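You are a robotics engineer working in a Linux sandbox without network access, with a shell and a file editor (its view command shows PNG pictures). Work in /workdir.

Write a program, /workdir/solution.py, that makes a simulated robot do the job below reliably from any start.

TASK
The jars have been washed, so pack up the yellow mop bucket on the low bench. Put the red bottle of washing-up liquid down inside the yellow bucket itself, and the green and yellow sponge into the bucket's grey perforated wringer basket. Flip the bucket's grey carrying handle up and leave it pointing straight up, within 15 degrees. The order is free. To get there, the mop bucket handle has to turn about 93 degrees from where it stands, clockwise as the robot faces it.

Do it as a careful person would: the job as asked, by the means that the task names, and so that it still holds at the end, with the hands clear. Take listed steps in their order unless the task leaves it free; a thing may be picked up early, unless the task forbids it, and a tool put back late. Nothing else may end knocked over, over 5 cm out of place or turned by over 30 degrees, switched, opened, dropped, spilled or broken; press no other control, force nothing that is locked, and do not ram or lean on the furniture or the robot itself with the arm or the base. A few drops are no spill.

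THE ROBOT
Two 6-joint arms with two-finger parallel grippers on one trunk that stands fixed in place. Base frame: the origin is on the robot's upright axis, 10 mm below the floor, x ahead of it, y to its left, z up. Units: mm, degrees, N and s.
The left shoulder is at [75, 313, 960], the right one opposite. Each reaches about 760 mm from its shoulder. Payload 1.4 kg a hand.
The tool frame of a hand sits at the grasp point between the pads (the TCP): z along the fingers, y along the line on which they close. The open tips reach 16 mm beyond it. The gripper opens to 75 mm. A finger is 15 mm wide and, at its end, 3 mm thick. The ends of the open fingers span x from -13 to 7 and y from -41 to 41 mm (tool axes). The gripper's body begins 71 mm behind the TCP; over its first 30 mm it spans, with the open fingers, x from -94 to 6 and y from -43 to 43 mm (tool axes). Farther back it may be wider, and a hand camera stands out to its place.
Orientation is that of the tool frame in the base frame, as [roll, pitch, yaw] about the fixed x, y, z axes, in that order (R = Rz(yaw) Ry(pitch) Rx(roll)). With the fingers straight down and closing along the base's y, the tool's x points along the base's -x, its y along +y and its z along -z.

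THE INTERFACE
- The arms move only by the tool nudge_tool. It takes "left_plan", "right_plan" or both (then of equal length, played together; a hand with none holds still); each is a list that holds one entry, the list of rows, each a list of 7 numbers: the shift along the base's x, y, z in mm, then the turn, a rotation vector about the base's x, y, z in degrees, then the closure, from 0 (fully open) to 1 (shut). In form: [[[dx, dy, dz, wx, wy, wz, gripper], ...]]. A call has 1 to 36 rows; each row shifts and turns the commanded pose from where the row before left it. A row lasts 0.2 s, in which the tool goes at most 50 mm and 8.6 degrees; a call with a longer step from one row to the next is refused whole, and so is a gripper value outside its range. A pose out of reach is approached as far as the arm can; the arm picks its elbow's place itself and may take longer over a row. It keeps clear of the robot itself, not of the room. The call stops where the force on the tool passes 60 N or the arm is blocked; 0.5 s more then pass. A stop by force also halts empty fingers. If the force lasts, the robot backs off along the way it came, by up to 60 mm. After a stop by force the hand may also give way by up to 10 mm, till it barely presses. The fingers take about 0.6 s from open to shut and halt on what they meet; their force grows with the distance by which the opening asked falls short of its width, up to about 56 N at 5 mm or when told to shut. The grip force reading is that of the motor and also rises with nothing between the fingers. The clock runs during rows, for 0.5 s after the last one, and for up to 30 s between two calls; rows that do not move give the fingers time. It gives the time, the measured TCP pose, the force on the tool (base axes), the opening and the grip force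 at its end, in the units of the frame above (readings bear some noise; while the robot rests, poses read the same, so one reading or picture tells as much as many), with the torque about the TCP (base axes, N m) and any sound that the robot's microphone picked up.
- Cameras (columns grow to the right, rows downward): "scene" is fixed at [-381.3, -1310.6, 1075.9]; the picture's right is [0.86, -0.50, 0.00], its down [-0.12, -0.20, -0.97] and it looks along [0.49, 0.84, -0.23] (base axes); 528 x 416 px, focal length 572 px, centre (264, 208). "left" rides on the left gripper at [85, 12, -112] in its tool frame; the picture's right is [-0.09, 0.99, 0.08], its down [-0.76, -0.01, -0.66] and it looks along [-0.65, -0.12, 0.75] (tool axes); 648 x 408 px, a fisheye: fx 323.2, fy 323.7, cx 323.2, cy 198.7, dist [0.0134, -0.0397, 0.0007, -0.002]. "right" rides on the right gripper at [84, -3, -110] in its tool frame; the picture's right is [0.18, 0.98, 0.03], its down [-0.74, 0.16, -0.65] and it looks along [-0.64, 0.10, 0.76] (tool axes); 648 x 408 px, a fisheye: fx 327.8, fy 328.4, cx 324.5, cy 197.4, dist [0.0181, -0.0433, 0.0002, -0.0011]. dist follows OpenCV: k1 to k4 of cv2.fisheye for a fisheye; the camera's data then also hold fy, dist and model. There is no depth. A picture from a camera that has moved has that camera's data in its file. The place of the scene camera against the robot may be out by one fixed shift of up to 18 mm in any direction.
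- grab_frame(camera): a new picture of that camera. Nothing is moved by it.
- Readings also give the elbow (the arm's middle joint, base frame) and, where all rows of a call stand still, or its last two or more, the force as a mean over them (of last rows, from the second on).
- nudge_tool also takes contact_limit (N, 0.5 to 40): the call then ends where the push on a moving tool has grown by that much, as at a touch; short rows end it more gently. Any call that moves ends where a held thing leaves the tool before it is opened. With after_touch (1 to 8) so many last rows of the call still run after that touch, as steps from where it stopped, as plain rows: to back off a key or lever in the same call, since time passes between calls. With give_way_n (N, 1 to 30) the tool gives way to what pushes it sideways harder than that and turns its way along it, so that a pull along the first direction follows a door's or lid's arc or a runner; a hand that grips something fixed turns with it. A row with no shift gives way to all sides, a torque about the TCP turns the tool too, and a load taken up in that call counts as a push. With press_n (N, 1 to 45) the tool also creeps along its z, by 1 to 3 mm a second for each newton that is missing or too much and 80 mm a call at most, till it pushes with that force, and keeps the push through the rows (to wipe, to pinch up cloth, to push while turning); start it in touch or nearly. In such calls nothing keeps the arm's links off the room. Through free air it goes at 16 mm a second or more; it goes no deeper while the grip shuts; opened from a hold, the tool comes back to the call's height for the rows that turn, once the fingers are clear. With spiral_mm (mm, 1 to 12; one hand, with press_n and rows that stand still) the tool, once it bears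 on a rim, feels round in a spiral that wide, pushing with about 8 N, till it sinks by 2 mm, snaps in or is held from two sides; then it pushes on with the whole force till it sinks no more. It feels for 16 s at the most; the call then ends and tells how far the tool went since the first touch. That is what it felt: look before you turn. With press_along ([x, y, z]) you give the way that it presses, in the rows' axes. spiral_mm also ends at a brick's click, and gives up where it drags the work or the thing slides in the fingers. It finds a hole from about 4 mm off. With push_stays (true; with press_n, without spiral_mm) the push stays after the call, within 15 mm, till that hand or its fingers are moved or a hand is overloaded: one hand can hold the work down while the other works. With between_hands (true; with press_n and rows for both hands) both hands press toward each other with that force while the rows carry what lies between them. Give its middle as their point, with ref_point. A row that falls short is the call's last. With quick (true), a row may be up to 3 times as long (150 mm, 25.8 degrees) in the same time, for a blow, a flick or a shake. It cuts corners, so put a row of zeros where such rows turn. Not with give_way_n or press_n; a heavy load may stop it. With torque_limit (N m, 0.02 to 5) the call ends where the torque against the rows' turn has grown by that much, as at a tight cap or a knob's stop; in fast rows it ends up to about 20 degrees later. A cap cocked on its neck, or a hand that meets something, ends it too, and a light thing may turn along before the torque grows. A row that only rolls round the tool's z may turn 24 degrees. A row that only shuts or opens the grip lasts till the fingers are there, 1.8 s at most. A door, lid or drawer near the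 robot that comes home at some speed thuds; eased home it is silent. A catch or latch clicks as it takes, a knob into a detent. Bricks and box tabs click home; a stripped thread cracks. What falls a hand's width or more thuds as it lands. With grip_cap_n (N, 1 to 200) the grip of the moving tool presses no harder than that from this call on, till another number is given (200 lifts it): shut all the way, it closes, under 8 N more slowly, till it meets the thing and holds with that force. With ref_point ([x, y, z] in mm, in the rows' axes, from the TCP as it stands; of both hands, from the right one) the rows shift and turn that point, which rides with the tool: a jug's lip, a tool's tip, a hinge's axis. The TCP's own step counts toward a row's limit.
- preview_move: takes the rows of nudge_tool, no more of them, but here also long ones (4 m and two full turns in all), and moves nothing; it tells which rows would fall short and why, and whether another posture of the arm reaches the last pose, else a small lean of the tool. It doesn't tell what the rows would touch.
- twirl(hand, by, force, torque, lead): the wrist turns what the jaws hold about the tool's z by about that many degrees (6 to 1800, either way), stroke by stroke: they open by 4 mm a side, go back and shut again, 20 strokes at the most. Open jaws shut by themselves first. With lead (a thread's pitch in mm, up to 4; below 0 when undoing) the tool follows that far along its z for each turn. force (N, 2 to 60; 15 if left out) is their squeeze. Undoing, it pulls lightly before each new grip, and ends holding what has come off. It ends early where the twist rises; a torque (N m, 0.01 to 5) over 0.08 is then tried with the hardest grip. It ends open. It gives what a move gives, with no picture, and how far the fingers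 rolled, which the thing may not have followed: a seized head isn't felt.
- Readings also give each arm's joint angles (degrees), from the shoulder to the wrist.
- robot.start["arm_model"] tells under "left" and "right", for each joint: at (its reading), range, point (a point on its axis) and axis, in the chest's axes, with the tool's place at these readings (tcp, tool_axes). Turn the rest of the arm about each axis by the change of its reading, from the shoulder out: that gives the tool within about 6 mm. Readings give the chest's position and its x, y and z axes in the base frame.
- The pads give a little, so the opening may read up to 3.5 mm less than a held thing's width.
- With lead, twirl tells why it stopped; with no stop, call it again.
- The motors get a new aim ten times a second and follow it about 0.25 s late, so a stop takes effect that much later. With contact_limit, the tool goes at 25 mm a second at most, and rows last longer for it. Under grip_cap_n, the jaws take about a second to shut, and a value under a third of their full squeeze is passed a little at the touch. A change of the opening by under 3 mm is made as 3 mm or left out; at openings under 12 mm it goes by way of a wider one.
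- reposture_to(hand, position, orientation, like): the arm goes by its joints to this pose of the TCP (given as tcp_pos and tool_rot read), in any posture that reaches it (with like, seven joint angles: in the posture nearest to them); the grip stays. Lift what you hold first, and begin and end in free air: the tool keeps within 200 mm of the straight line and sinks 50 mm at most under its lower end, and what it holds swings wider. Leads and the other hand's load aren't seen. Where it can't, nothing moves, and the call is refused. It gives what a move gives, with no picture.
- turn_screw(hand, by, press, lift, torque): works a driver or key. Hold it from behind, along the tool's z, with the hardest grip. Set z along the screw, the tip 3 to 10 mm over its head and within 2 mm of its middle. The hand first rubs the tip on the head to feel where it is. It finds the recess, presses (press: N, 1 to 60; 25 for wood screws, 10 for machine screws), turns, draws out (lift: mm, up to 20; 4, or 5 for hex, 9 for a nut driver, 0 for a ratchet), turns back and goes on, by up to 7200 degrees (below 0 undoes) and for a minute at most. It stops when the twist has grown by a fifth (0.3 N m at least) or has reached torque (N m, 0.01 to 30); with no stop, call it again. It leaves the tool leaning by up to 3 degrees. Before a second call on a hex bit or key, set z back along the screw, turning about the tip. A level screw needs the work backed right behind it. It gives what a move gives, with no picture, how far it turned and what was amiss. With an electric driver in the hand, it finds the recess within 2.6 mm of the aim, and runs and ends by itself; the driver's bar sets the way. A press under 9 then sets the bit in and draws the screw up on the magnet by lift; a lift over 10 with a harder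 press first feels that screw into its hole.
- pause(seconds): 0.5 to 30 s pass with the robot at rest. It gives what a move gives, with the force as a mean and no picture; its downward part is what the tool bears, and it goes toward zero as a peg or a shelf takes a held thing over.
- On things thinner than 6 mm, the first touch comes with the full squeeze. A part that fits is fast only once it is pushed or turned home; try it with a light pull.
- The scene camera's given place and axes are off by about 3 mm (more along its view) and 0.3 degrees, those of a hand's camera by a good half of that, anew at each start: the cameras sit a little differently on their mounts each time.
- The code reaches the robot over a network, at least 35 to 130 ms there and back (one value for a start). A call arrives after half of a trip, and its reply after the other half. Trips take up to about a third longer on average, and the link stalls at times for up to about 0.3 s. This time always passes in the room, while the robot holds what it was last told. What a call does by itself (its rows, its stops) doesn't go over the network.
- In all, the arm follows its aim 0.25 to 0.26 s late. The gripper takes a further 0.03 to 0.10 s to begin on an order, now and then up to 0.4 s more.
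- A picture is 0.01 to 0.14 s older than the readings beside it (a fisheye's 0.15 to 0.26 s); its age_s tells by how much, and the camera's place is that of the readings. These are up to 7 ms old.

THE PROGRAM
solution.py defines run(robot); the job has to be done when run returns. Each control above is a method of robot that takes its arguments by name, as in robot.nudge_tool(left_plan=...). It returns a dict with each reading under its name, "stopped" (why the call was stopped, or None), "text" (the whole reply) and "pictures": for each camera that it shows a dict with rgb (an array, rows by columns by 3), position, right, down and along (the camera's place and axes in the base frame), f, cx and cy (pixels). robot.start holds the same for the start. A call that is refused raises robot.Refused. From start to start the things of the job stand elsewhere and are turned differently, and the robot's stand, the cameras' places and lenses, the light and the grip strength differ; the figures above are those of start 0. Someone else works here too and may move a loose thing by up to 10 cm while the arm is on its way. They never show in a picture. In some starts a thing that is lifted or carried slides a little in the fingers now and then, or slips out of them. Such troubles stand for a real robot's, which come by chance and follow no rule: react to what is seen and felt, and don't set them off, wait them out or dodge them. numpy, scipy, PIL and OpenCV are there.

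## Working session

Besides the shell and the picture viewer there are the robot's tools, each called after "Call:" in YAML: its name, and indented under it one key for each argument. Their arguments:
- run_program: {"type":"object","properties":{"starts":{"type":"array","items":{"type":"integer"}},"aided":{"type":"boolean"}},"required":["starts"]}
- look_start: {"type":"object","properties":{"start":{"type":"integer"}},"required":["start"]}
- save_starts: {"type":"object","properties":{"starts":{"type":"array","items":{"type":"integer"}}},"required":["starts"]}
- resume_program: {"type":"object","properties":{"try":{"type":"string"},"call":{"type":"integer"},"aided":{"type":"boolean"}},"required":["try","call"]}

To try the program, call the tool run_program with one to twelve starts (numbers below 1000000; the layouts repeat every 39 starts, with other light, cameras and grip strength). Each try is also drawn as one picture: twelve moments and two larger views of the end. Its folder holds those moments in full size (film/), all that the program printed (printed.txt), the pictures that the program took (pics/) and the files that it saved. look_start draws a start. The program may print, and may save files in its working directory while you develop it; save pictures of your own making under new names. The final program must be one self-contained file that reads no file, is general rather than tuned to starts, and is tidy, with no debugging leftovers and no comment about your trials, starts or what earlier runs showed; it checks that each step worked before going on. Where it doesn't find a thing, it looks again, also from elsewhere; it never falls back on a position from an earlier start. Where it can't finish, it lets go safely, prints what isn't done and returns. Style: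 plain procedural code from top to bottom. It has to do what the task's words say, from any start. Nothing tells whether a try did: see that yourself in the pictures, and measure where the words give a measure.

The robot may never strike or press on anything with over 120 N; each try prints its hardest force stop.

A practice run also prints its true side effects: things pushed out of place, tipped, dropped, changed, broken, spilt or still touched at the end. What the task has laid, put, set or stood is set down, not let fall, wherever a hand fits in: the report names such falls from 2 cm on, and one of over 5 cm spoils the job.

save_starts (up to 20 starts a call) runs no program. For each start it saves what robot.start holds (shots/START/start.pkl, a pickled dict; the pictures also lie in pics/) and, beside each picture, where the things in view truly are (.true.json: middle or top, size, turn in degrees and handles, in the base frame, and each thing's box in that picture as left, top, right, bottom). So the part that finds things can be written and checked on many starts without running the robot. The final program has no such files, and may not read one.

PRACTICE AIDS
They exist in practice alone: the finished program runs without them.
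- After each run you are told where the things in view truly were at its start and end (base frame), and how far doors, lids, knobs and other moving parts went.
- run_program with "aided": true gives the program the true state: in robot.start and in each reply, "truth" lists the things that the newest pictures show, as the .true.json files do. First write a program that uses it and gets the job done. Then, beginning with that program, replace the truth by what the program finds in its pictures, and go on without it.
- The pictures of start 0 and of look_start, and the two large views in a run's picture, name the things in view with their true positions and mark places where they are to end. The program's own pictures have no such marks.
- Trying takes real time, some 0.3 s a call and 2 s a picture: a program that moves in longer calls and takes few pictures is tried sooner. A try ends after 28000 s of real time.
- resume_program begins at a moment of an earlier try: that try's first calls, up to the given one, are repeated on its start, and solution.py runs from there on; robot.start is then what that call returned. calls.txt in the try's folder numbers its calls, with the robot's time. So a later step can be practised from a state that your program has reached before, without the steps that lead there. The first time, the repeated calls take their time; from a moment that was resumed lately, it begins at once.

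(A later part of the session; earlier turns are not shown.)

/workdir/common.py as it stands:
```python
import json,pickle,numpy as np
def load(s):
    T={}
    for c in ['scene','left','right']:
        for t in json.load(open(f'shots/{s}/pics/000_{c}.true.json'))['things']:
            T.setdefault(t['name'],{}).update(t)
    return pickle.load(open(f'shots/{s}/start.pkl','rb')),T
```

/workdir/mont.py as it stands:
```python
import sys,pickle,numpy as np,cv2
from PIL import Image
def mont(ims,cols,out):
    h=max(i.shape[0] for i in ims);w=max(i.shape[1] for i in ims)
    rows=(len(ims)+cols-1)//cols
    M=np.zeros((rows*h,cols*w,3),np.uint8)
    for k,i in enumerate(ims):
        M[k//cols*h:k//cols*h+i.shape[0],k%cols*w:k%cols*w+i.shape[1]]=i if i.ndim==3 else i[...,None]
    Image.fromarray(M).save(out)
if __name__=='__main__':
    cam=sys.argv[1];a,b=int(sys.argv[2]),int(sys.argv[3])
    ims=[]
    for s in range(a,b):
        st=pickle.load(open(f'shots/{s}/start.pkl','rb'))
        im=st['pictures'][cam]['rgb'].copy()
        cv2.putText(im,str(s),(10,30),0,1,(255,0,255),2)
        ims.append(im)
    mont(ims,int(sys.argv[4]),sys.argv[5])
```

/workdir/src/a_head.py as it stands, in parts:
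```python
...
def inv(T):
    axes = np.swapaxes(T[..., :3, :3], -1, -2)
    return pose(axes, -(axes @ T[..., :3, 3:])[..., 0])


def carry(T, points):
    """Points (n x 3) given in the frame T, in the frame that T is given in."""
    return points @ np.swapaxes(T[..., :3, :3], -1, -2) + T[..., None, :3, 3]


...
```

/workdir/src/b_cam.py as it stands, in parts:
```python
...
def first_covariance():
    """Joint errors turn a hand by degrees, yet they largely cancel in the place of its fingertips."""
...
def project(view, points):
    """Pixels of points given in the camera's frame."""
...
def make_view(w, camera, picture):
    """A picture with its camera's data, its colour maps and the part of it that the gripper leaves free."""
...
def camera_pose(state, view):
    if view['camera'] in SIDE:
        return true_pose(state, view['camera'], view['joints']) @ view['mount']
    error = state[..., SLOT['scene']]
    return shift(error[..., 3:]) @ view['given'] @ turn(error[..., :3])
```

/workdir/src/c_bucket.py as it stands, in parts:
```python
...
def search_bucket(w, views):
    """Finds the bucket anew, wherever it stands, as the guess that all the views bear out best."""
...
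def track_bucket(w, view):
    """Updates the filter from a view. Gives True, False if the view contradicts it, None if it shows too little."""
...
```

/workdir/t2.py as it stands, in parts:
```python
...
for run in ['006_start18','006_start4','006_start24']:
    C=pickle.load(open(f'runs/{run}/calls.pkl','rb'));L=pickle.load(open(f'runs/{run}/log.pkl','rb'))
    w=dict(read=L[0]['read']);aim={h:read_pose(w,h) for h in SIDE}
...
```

View /workdir/v/a.png

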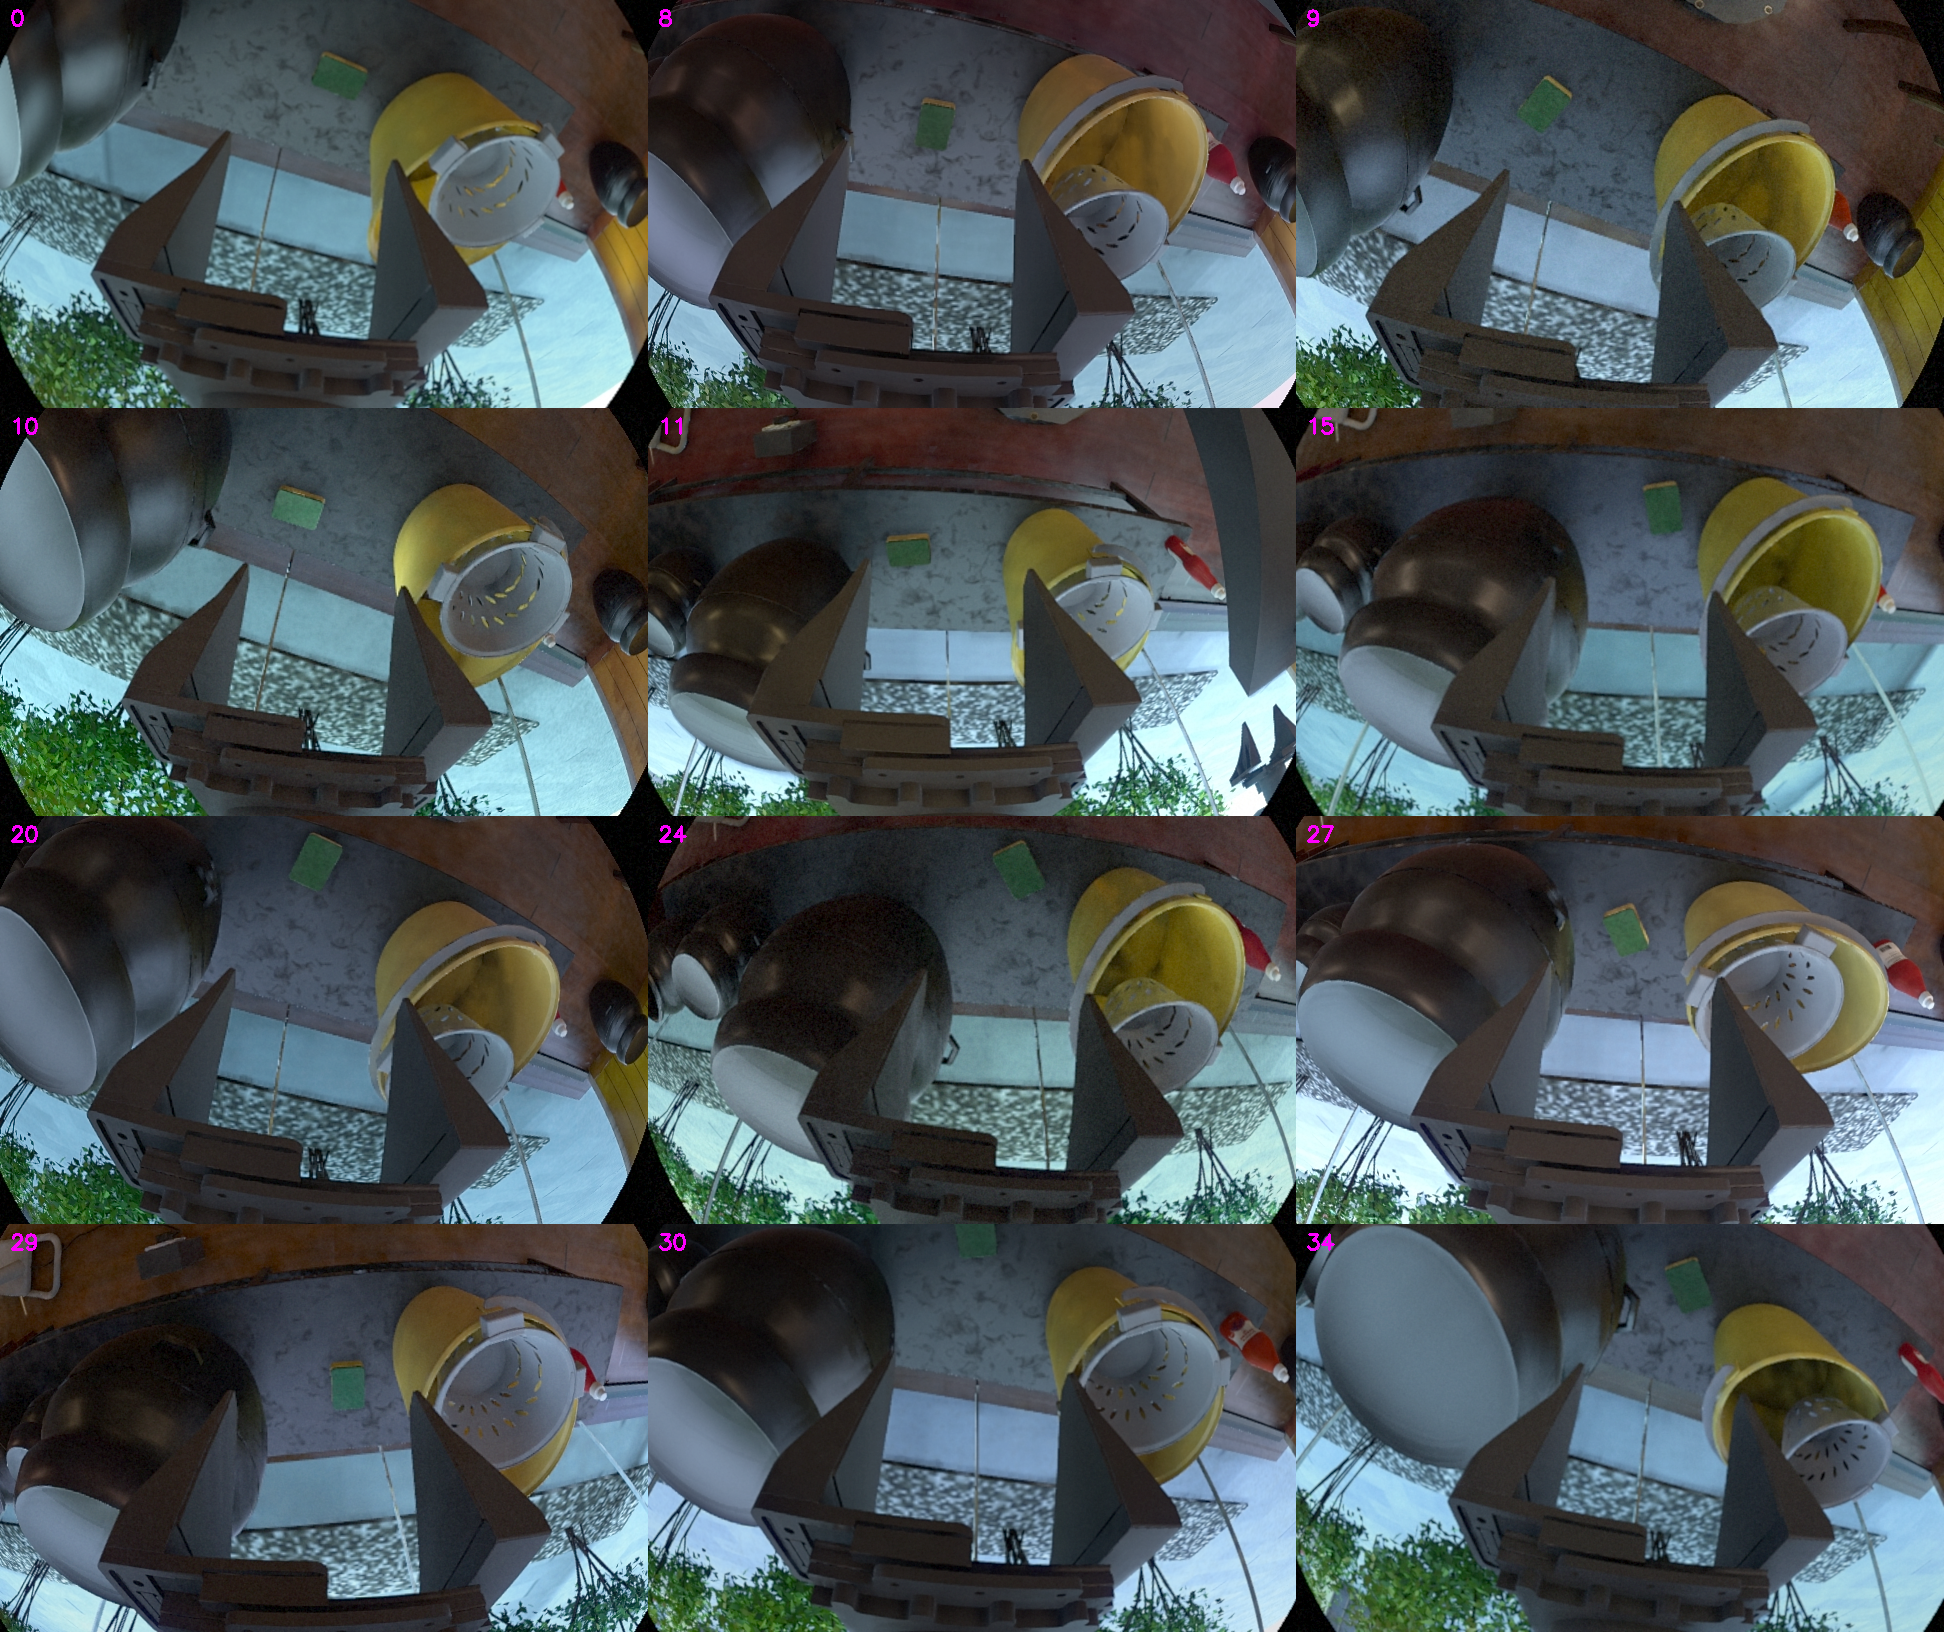

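```bash
cd /workdir && cat > lib.py <<'E'
import pickle,glob,sys,time,os
from common import *
from mont import mont
SRC=''.join(open(f).read() for f in sorted(glob.glob('src/*.py')))
exec(SRC)
from vis0 import truepose
np.set_printoptions(precision=2,suppress=True,linewidth=220)
def replay(run,upto=99):
    L=pickle.load(open(run+'/log.pkl','rb'))[:upto]
    w=dict(read=L[0]['read'],mount={},state=np.r_[500,0,385,np.zeros(25)],cov=first_covariance(),handle=93.)
    V=[make_view(w,l['cam'],l['pic']) for l in L[:3]];search_bucket(w,V)
    for l in L[3:]:
        w['read']=l['read'];V.append(make_view(w,l['cam'],l['pic']));track_bucket(w,V[-1])
    return w,V,L
def gam(im):return (255*(im/255.)**0.7).astype(np.uint8)
E
cat > t5.py <<'E'
from lib import *
def one(s):
    st,T=load(s)
    w=dict(read=st,mount={},state=np.r_[500,0,385,np.zeros(25)],cov=first_covariance(),handle=93.)
    V=[make_view(w,c,p) for c,p in st['pictures'].items()];search_bucket(w,V);o=f'{s:2d} '
    for v in V:
        C=inv(camera_pose(w['state'],v));im=cv2.GaussianBlur(v['rgb'].astype(np.float32),(0,0),1.0);r,g,b=cv2.split(im)
        red=(r-np.maximum(g,b))/(r+8);green=(g-np.maximum(r,b))/(g+8);green2=(g-(r+b)/2)/(g+8)
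        def at(p,m,k=1):
            u=project(v,carry(C,np.array([p],float)))[0].round().astype(int)
            if not(3<u[0]<m.shape[1]-3 and 3<u[1]<m.shape[0]-3) or not v['free'][u[1],u[0]]:return np.nan
            return np.median(m[u[1]-k:u[1]+k+1,u[0]-k:u[0]+k+1])
        bc=np.array(T['washing-up liquid']['centre']);sc=np.array(T['sponge']['centre'])
        o+=f"| {v['camera'][0]} bot {at(bc+[0,0,30],red):5.2f} ({at(bc+[0,0,30],r):3.0f}) floor {at([300,bc[1],10],red,3):5.2f} sp {at(sc+[0,0,13],green):5.2f} {at(sc+[0,0,13],green2):5.2f} ({at(sc+[0,0,13],g):3.0f}) be {at(sc+[20,-80,-15],green,3):5.2f} {at(sc+[20,-80,-15],green2,3):5.2f}"
    return o
from multiprocessing import Pool
for o in Pool(2).map(one,range(40)):print(o)
E
export OMP_NUM_THREADS=1 OPENBLAS_NUM_THREADS=1; python t5.py; python - <<'E'
import pickle,cv2,numpy as np,glob
from mont import mont
ims=[]
for s in [0, 8, 11, 27, 29,  34]:
    L=pickle.load(open(f'runs/010_start{s}/log.pkl','rb'))
    im=(255*(L[3]['pic']['rgb']/255.)**0.7).astype(np.uint8);cv2.putText(im,str(s),(10,25),0,.7,(255,0,255),2);ims.append(im)
for s,ii in [(18,[19,21,23]),(4,[20,22,23])]:
    L=pickle.load(open(f'runs/006_start{s}/log.pkl','rb'))
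    for i in ii: ims.append((255*(L[i]['pic']['rgb']/255.)**0.7).astype(np.uint8))
mont(ims,3,'v/a.png')
E
```

```text
 0 | s bot  0.37 ( 59) floor  0.12 sp  0.03  0.15 ( 56) be -0.16  0.02| r bot  0.83 ( 72) floor  0.26 sp  0.37  0.40 ( 45) be -0.06  0.07| l bot   nan (nan) floor   nan sp  0.20  0.31 ( 53) be  0.07  0.21
 1 | s bot -0.24 (151) floor  0.03 sp  0.33  0.41 ( 59) be -0.09  0.00| r bot  0.76 ( 97) floor  0.39 sp  0.35  0.42 ( 37) be -0.18 -0.05| l bot  0.71 ( 84) floor   nan sp  0.31  0.41 ( 44) be -0.16 -0.01
 2 | s bot  0.68 ( 76) floor   nan sp  0.12  0.23 ( 81) be  0.12  0.23| r bot -0.03 ( 99) floor  0.17 sp  0.31  0.45 ( 55) be -0.15  0.07| l bot  0.71 ( 72) floor  0.23 sp  0.24  0.35 ( 54) be -0.06  0.12
 3 | s bot -0.14 (186) floor -0.33 sp  0.22  0.41 ( 95) be -0.23  0.01| r bot  0.70 ( 46) floor  0.26 sp  0.28  0.42 ( 66) be -0.11  0.07| l bot  0.73 ( 71) floor   nan sp  0.19  0.29 ( 33) be -0.14 -0.00
 4 | s bot  0.55 ( 64) floor  0.11 sp  0.15  0.27 ( 53) be -0.16  0.02| r bot  0.62 ( 83) floor  0.30 sp  0.23  0.34 ( 59) be -0.18 -0.05| l bot  0.66 ( 69) floor   nan sp  0.19  0.31 ( 49) be -0.07  0.03
 5 | s bot  0.17 (202) floor  0.12 sp  0.25  0.37 ( 88) be -0.18 -0.02| r bot -0.46 ( 68) floor  0.10 sp  0.25  0.36 ( 63) be -0.10  0.07| l bot  0.84 (108) floor  0.20 sp  0.27  0.35 ( 75) be -0.03  0.09
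 6 | s bot  0.38 (154) floor -0.02 sp  0.30  0.39 ( 69) be -0.05  0.05| r bot  0.05 ( 98) floor  0.22 sp  0.28  0.38 ( 52) be -0.08  0.05| l bot  0.81 ( 91) floor  0.38 sp -0.08  0.11 (119) be -0.10 -0.00
 7 | s bot  0.60 ( 55) floor  0.21 sp  0.07  0.20 ( 39) be -0.16 -0.01| r bot  0.68 ( 81) floor  0.32 sp  0.19  0.33 ( 46) be -0.21 -0.05| l bot  0.24 ( 86) floor  0.33 sp -0.11 -0.04 ( 68) be -0.23 -0.01
 8 | s bot  0.54 ( 99) floor  0.28 sp  0.24  0.39 ( 72) be -0.14  0.04| r bot  0.67 ( 61) floor   nan sp  0.21  0.29 ( 30) be -0.17 -0.03| l bot  0.78 (101) floor   nan sp  0.29  0.37 ( 41) be -0.08  0.06
 9 | s bot  0.61 ( 83) floor  0.21 sp  0.32  0.41 ( 68) be -0.13  0.03| r bot  0.68 ( 74) floor  0.23 sp  0.27  0.39 ( 86) be -0.22  0.00| l bot  0.69 ( 90) floor  0.23 sp  0.24  0.32 ( 71) be -0.19  0.00
10 | s bot  0.05 (137) floor  0.07 sp  0.24  0.35 ( 74) be -0.12  0.01| r bot -0.18 (118) floor  0.34 sp  0.22  0.32 ( 56) be -0.09  0.06| l bot  0.79 ( 73) floor  0.31 sp  0.24  0.30 ( 18) be -0.09  0.05
11 | s bot  0.60 (103) floor -0.15 sp  0.26  0.28 ( 42) be -0.08  0.04| r bot   nan (nan) floor  0.18 sp  0.30  0.37 ( 48) be -0.10  0.04| l bot -0.23 (139) floor -0.25 sp -0.07  0.02 ( 64) be -0.09  0.01
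12 | s bot  0.70 ( 63) floor  0.25 sp  0.27  0.37 ( 56) be -0.05  0.03| r bot  0.69 ( 71) floor  0.16 sp  0.19  0.37 ( 55) be -0.25 -0.04| l bot  0.35 ( 76) floor  0.33 sp  0.27  0.40 ( 45) be -0.17  0.01
13 | s bot -0.02 ( 17) floor -0.44 sp  0.08  0.18 ( 98) be -0.18 -0.02| r bot  0.83 (100) floor  0.33 sp  0.29  0.39 ( 49) be -0.21 -0.02| l bot  0.80 ( 97) floor  0.39 sp -0.11  0.06 ( 94) be -0.14 -0.06
14 | s bot  0.24 (129) floor -0.35 sp  0.42  0.52 (103) be -0.09  0.06| r bot  0.77 (139) floor  0.38 sp  0.43  0.48 ( 72) be -0.15  0.01| l bot   nan (nan) floor  0.29 sp  0.02  0.03 ( 58) be -0.01  0.05
15 | s bot  0.34 (122) floor  0.19 sp  0.34  0.40 ( 61) be -0.15  0.00| r bot  0.81 ( 99) floor  0.23 sp  0.36  0.42 ( 41) be -0.25 -0.02| l bot  0.78 ( 92) floor   nan sp -0.02  0.24 (109) be -0.06 -0.01
16 | s bot  0.01 (150) floor -0.18 sp  0.26  0.37 ( 69) be -0.10  0.03| r bot  0.80 ( 65) floor  0.32 sp  0.29  0.40 ( 39) be -0.17 -0.00| l bot  0.80 ( 63) floor   nan sp -0.21 -0.02 ( 55) be -0.20 -0.02
17 | s bot  0.33 (112) floor -0.06 sp  0.21  0.36 ( 58) be -0.24 -0.03| r bot  0.70 ( 73) floor  0.23 sp  0.21  0.33 ( 42) be -0.26 -0.05| l bot  0.77 ( 83) floor  0.24 sp  0.16  0.24 ( 49) be  0.03  0.13
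18 | s bot  0.61 (116) floor   nan sp -0.22  0.20 ( 35) be -0.23  0.20| r bot  0.76 ( 93) floor  0.27 sp  0.22  0.33 ( 53) be -0.18 -0.03| l bot  0.75 ( 92) floor  0.22 sp  0.05  0.06 ( 49) be  0.02  0.06
19 | s bot  0.78 ( 81) floor  0.30 sp  0.23  0.34 ( 47) be -0.17 -0.02| r bot  0.78 ( 64) floor  0.31 sp  0.21  0.35 ( 39) be -0.21 -0.03| l bot  0.77 (101) floor   nan sp -0.15  0.20 (135) be -0.11  0.21
20 | s bot  0.69 ( 96) floor   nan sp  0.14  0.24 ( 97) be  0.14  0.23| r bot  0.61 ( 70) floor  0.30 sp  0.30  0.38 ( 44) be -0.27 -0.05| l bot   nan (nan) floor   nan sp  0.19  0.26 ( 56) be -0.21 -0.02
21 | s bot  0.69 ( 95) floor  0.31 sp  0.32  0.44 ( 62) be -0.07  0.01| r bot  0.78 (128) floor  0.37 sp  0.39  0.46 ( 41) be -0.14  0.03| l bot  0.30 (105) floor   nan sp -0.11  0.24 ( 64) be -0.05  0.19
22 | s bot  0.76 (101) floor   nan sp  0.20  0.26 ( 67) be  0.21  0.27| r bot  0.77 ( 69) floor  0.27 sp  0.29  0.35 ( 45) be -0.13  0.05| l bot  0.81 ( 87) floor  0.37 sp  0.23  0.33 ( 49) be -0.15  0.04
23 | s bot  0.62 ( 87) floor   nan sp  0.10  0.25 ( 65) be  0.09  0.24| r bot  0.73 ( 76) floor  0.22 sp  0.31  0.40 ( 50) be -0.12  0.06| l bot  0.69 ( 77) floor  0.35 sp  0.15  0.24 ( 54) be -0.23  0.13
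24 | s bot  0.45 (155) floor -0.12 sp  0.31  0.39 ( 64) be -0.15 -0.01| r bot  0.72 ( 62) floor  0.40 sp  0.36  0.41 ( 37) be -0.12  0.02| l bot  0.79 ( 76) floor  0.42 sp  0.22  0.35 ( 43) be -0.30 -0.08
25 | s bot  0.60 (129) floor -0.10 sp  0.22  0.35 ( 86) be -0.12  0.03| r bot  0.61 ( 78) floor   nan sp  0.21  0.33 ( 60) be -0.15  0.01| l bot  0.73 ( 66) floor   nan sp  0.14  0.34 ( 51) be -0.23  0.05
26 | s bot  0.74 (100) floor  0.01 sp  0.27  0.37 ( 65) be -0.08  0.03| r bot  0.69 ( 75) floor  0.17 sp  0.12  0.26 ( 48) be -0.18 -0.01| l bot  0.78 ( 90) floor  0.22 sp  0.23  0.34 ( 51) be -0.09  0.07
27 | s bot  0.03 (183) floor -0.13 sp -0.06  0.04 (124) be -0.16 -0.02| r bot  0.80 ( 80) floor  0.27 sp  0.30  0.38 ( 54) be -0.21 -0.04| l bot  0.80 ( 84) floor   nan sp -0.23 -0.06 ( 82) be -0.25 -0.07
28 | s bot -0.04 (230) floor  0.32 sp  0.29  0.37 ( 85) be -0.16 -0.02| r bot  0.78 ( 69) floor  0.25 sp  0.33  0.39 ( 57) be -0.06  0.06| l bot  0.84 ( 75) floor  0.41 sp  0.30  0.36 ( 37) be -0.17 -0.04
29 | s bot  0.34 (192) floor -0.13 sp  0.24  0.38 (113) be -0.14  0.00| r bot  0.73 ( 72) floor   nan sp  0.17  0.34 ( 61) be -0.29 -0.08| l bot  0.82 ( 70) floor  0.35 sp -0.06 -0.01 ( 65) be -0.07  0.00
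30 | s bot  0.61 (133) floor   nan sp  0.14  0.21 ( 64) be  0.11  0.17| r bot  0.73 ( 62) floor   nan sp   nan   nan (nan) be   nan   nan| l bot  0.73 ( 73) floor  0.23 sp  0.12  0.24 ( 44) be -0.24 -0.06
31 | s bot  0.74 ( 48) floor -0.16 sp  0.23  0.36 ( 43) be -0.20 -0.00| r bot  0.78 ( 69) floor  0.31 sp  0.35  0.46 ( 47) be -0.09  0.03| l bot  0.54 ( 64) floor   nan sp  0.02  0.04 ( 76) be -0.19  0.01
32 | s bot  0.49 (106) floor   nan sp  0.17  0.21 ( 78) be  0.15  0.20| r bot  0.11 (135) floor  0.38 sp  0.34  0.40 ( 58) be -0.13  0.03| l bot   nan (nan) floor  0.31 sp  0.23  0.32 ( 66) be -0.14  0.06
33 | s bot  0.80 (122) floor   nan sp  0.10  0.23 ( 77) be  0.05  0.17| r bot  0.85 (100) floor  0.31 sp  0.28  0.43 ( 54) be -0.07  0.07| l bot  0.77 (101) floor   nan sp  0.27  0.39 ( 58) be -0.04  0.07
34 | s bot  0.63 (117) floor   nan sp  0.03  0.12 ( 54) be  0.01  0.13| r bot  0.73 ( 99) floor  0.20 sp  0.21  0.34 ( 42) be -0.23 -0.02| l bot -0.12 ( 96) floor   nan sp  0.20  0.35 ( 41) be -0.32 -0.04
35 | s bot  0.79 ( 84) floor  0.22 sp  0.19  0.30 ( 69) be -0.13  0.04| r bot  0.75 (100) floor  0.25 sp  0.27  0.38 ( 58) be -0.21 -0.03| l bot  0.69 ( 73) floor  0.27 sp  0.21  0.30 ( 53) be -0.16 -0.00
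36 | s bot -0.17 (205) floor  0.35 sp -0.07  0.03 (144) be -0.11  0.05| r bot  0.79 (101) floor  0.17 sp  0.37  0.45 ( 55) be -0.17  0.04| l bot  0.29 ( 84) floor  0.24 sp -0.09  0.07 ( 88) be -0.10  0.07
37 | s bot  0.62 (137) floor   nan sp  0.19  0.27 ( 72) be  0.19  0.28| r bot  0.89 (109) floor  0.26 sp  0.32  0.40 ( 63) be -0.13  0.04| l bot  0.87 ( 94) floor   nan sp  0.30  0.37 ( 61) be -0.06  0.09
38 | s bot  0.68 (124) floor  0.16 sp  0.26  0.37 ( 92) be -0.24 -0.03| r bot  0.61 ( 86) floor  0.22 sp  0.38  0.45 ( 60) be -0.12  0.06| l bot   nan (nan) floor   nan sp -0.17  0.02 ( 71) be -0.19 -0.04
39 | s bot -0.06 (203) floor  0.37 sp  0.41  0.47 ( 69) be -0.09  0.06| r bot  0.79 ( 77) floor  0.21 sp  0.38  0.42 ( 44) be -0.17  0.03| l bot  0.84 ( 90) floor  0.41 sp  0.27  0.29 ( 41) be  0.22  0.26
```

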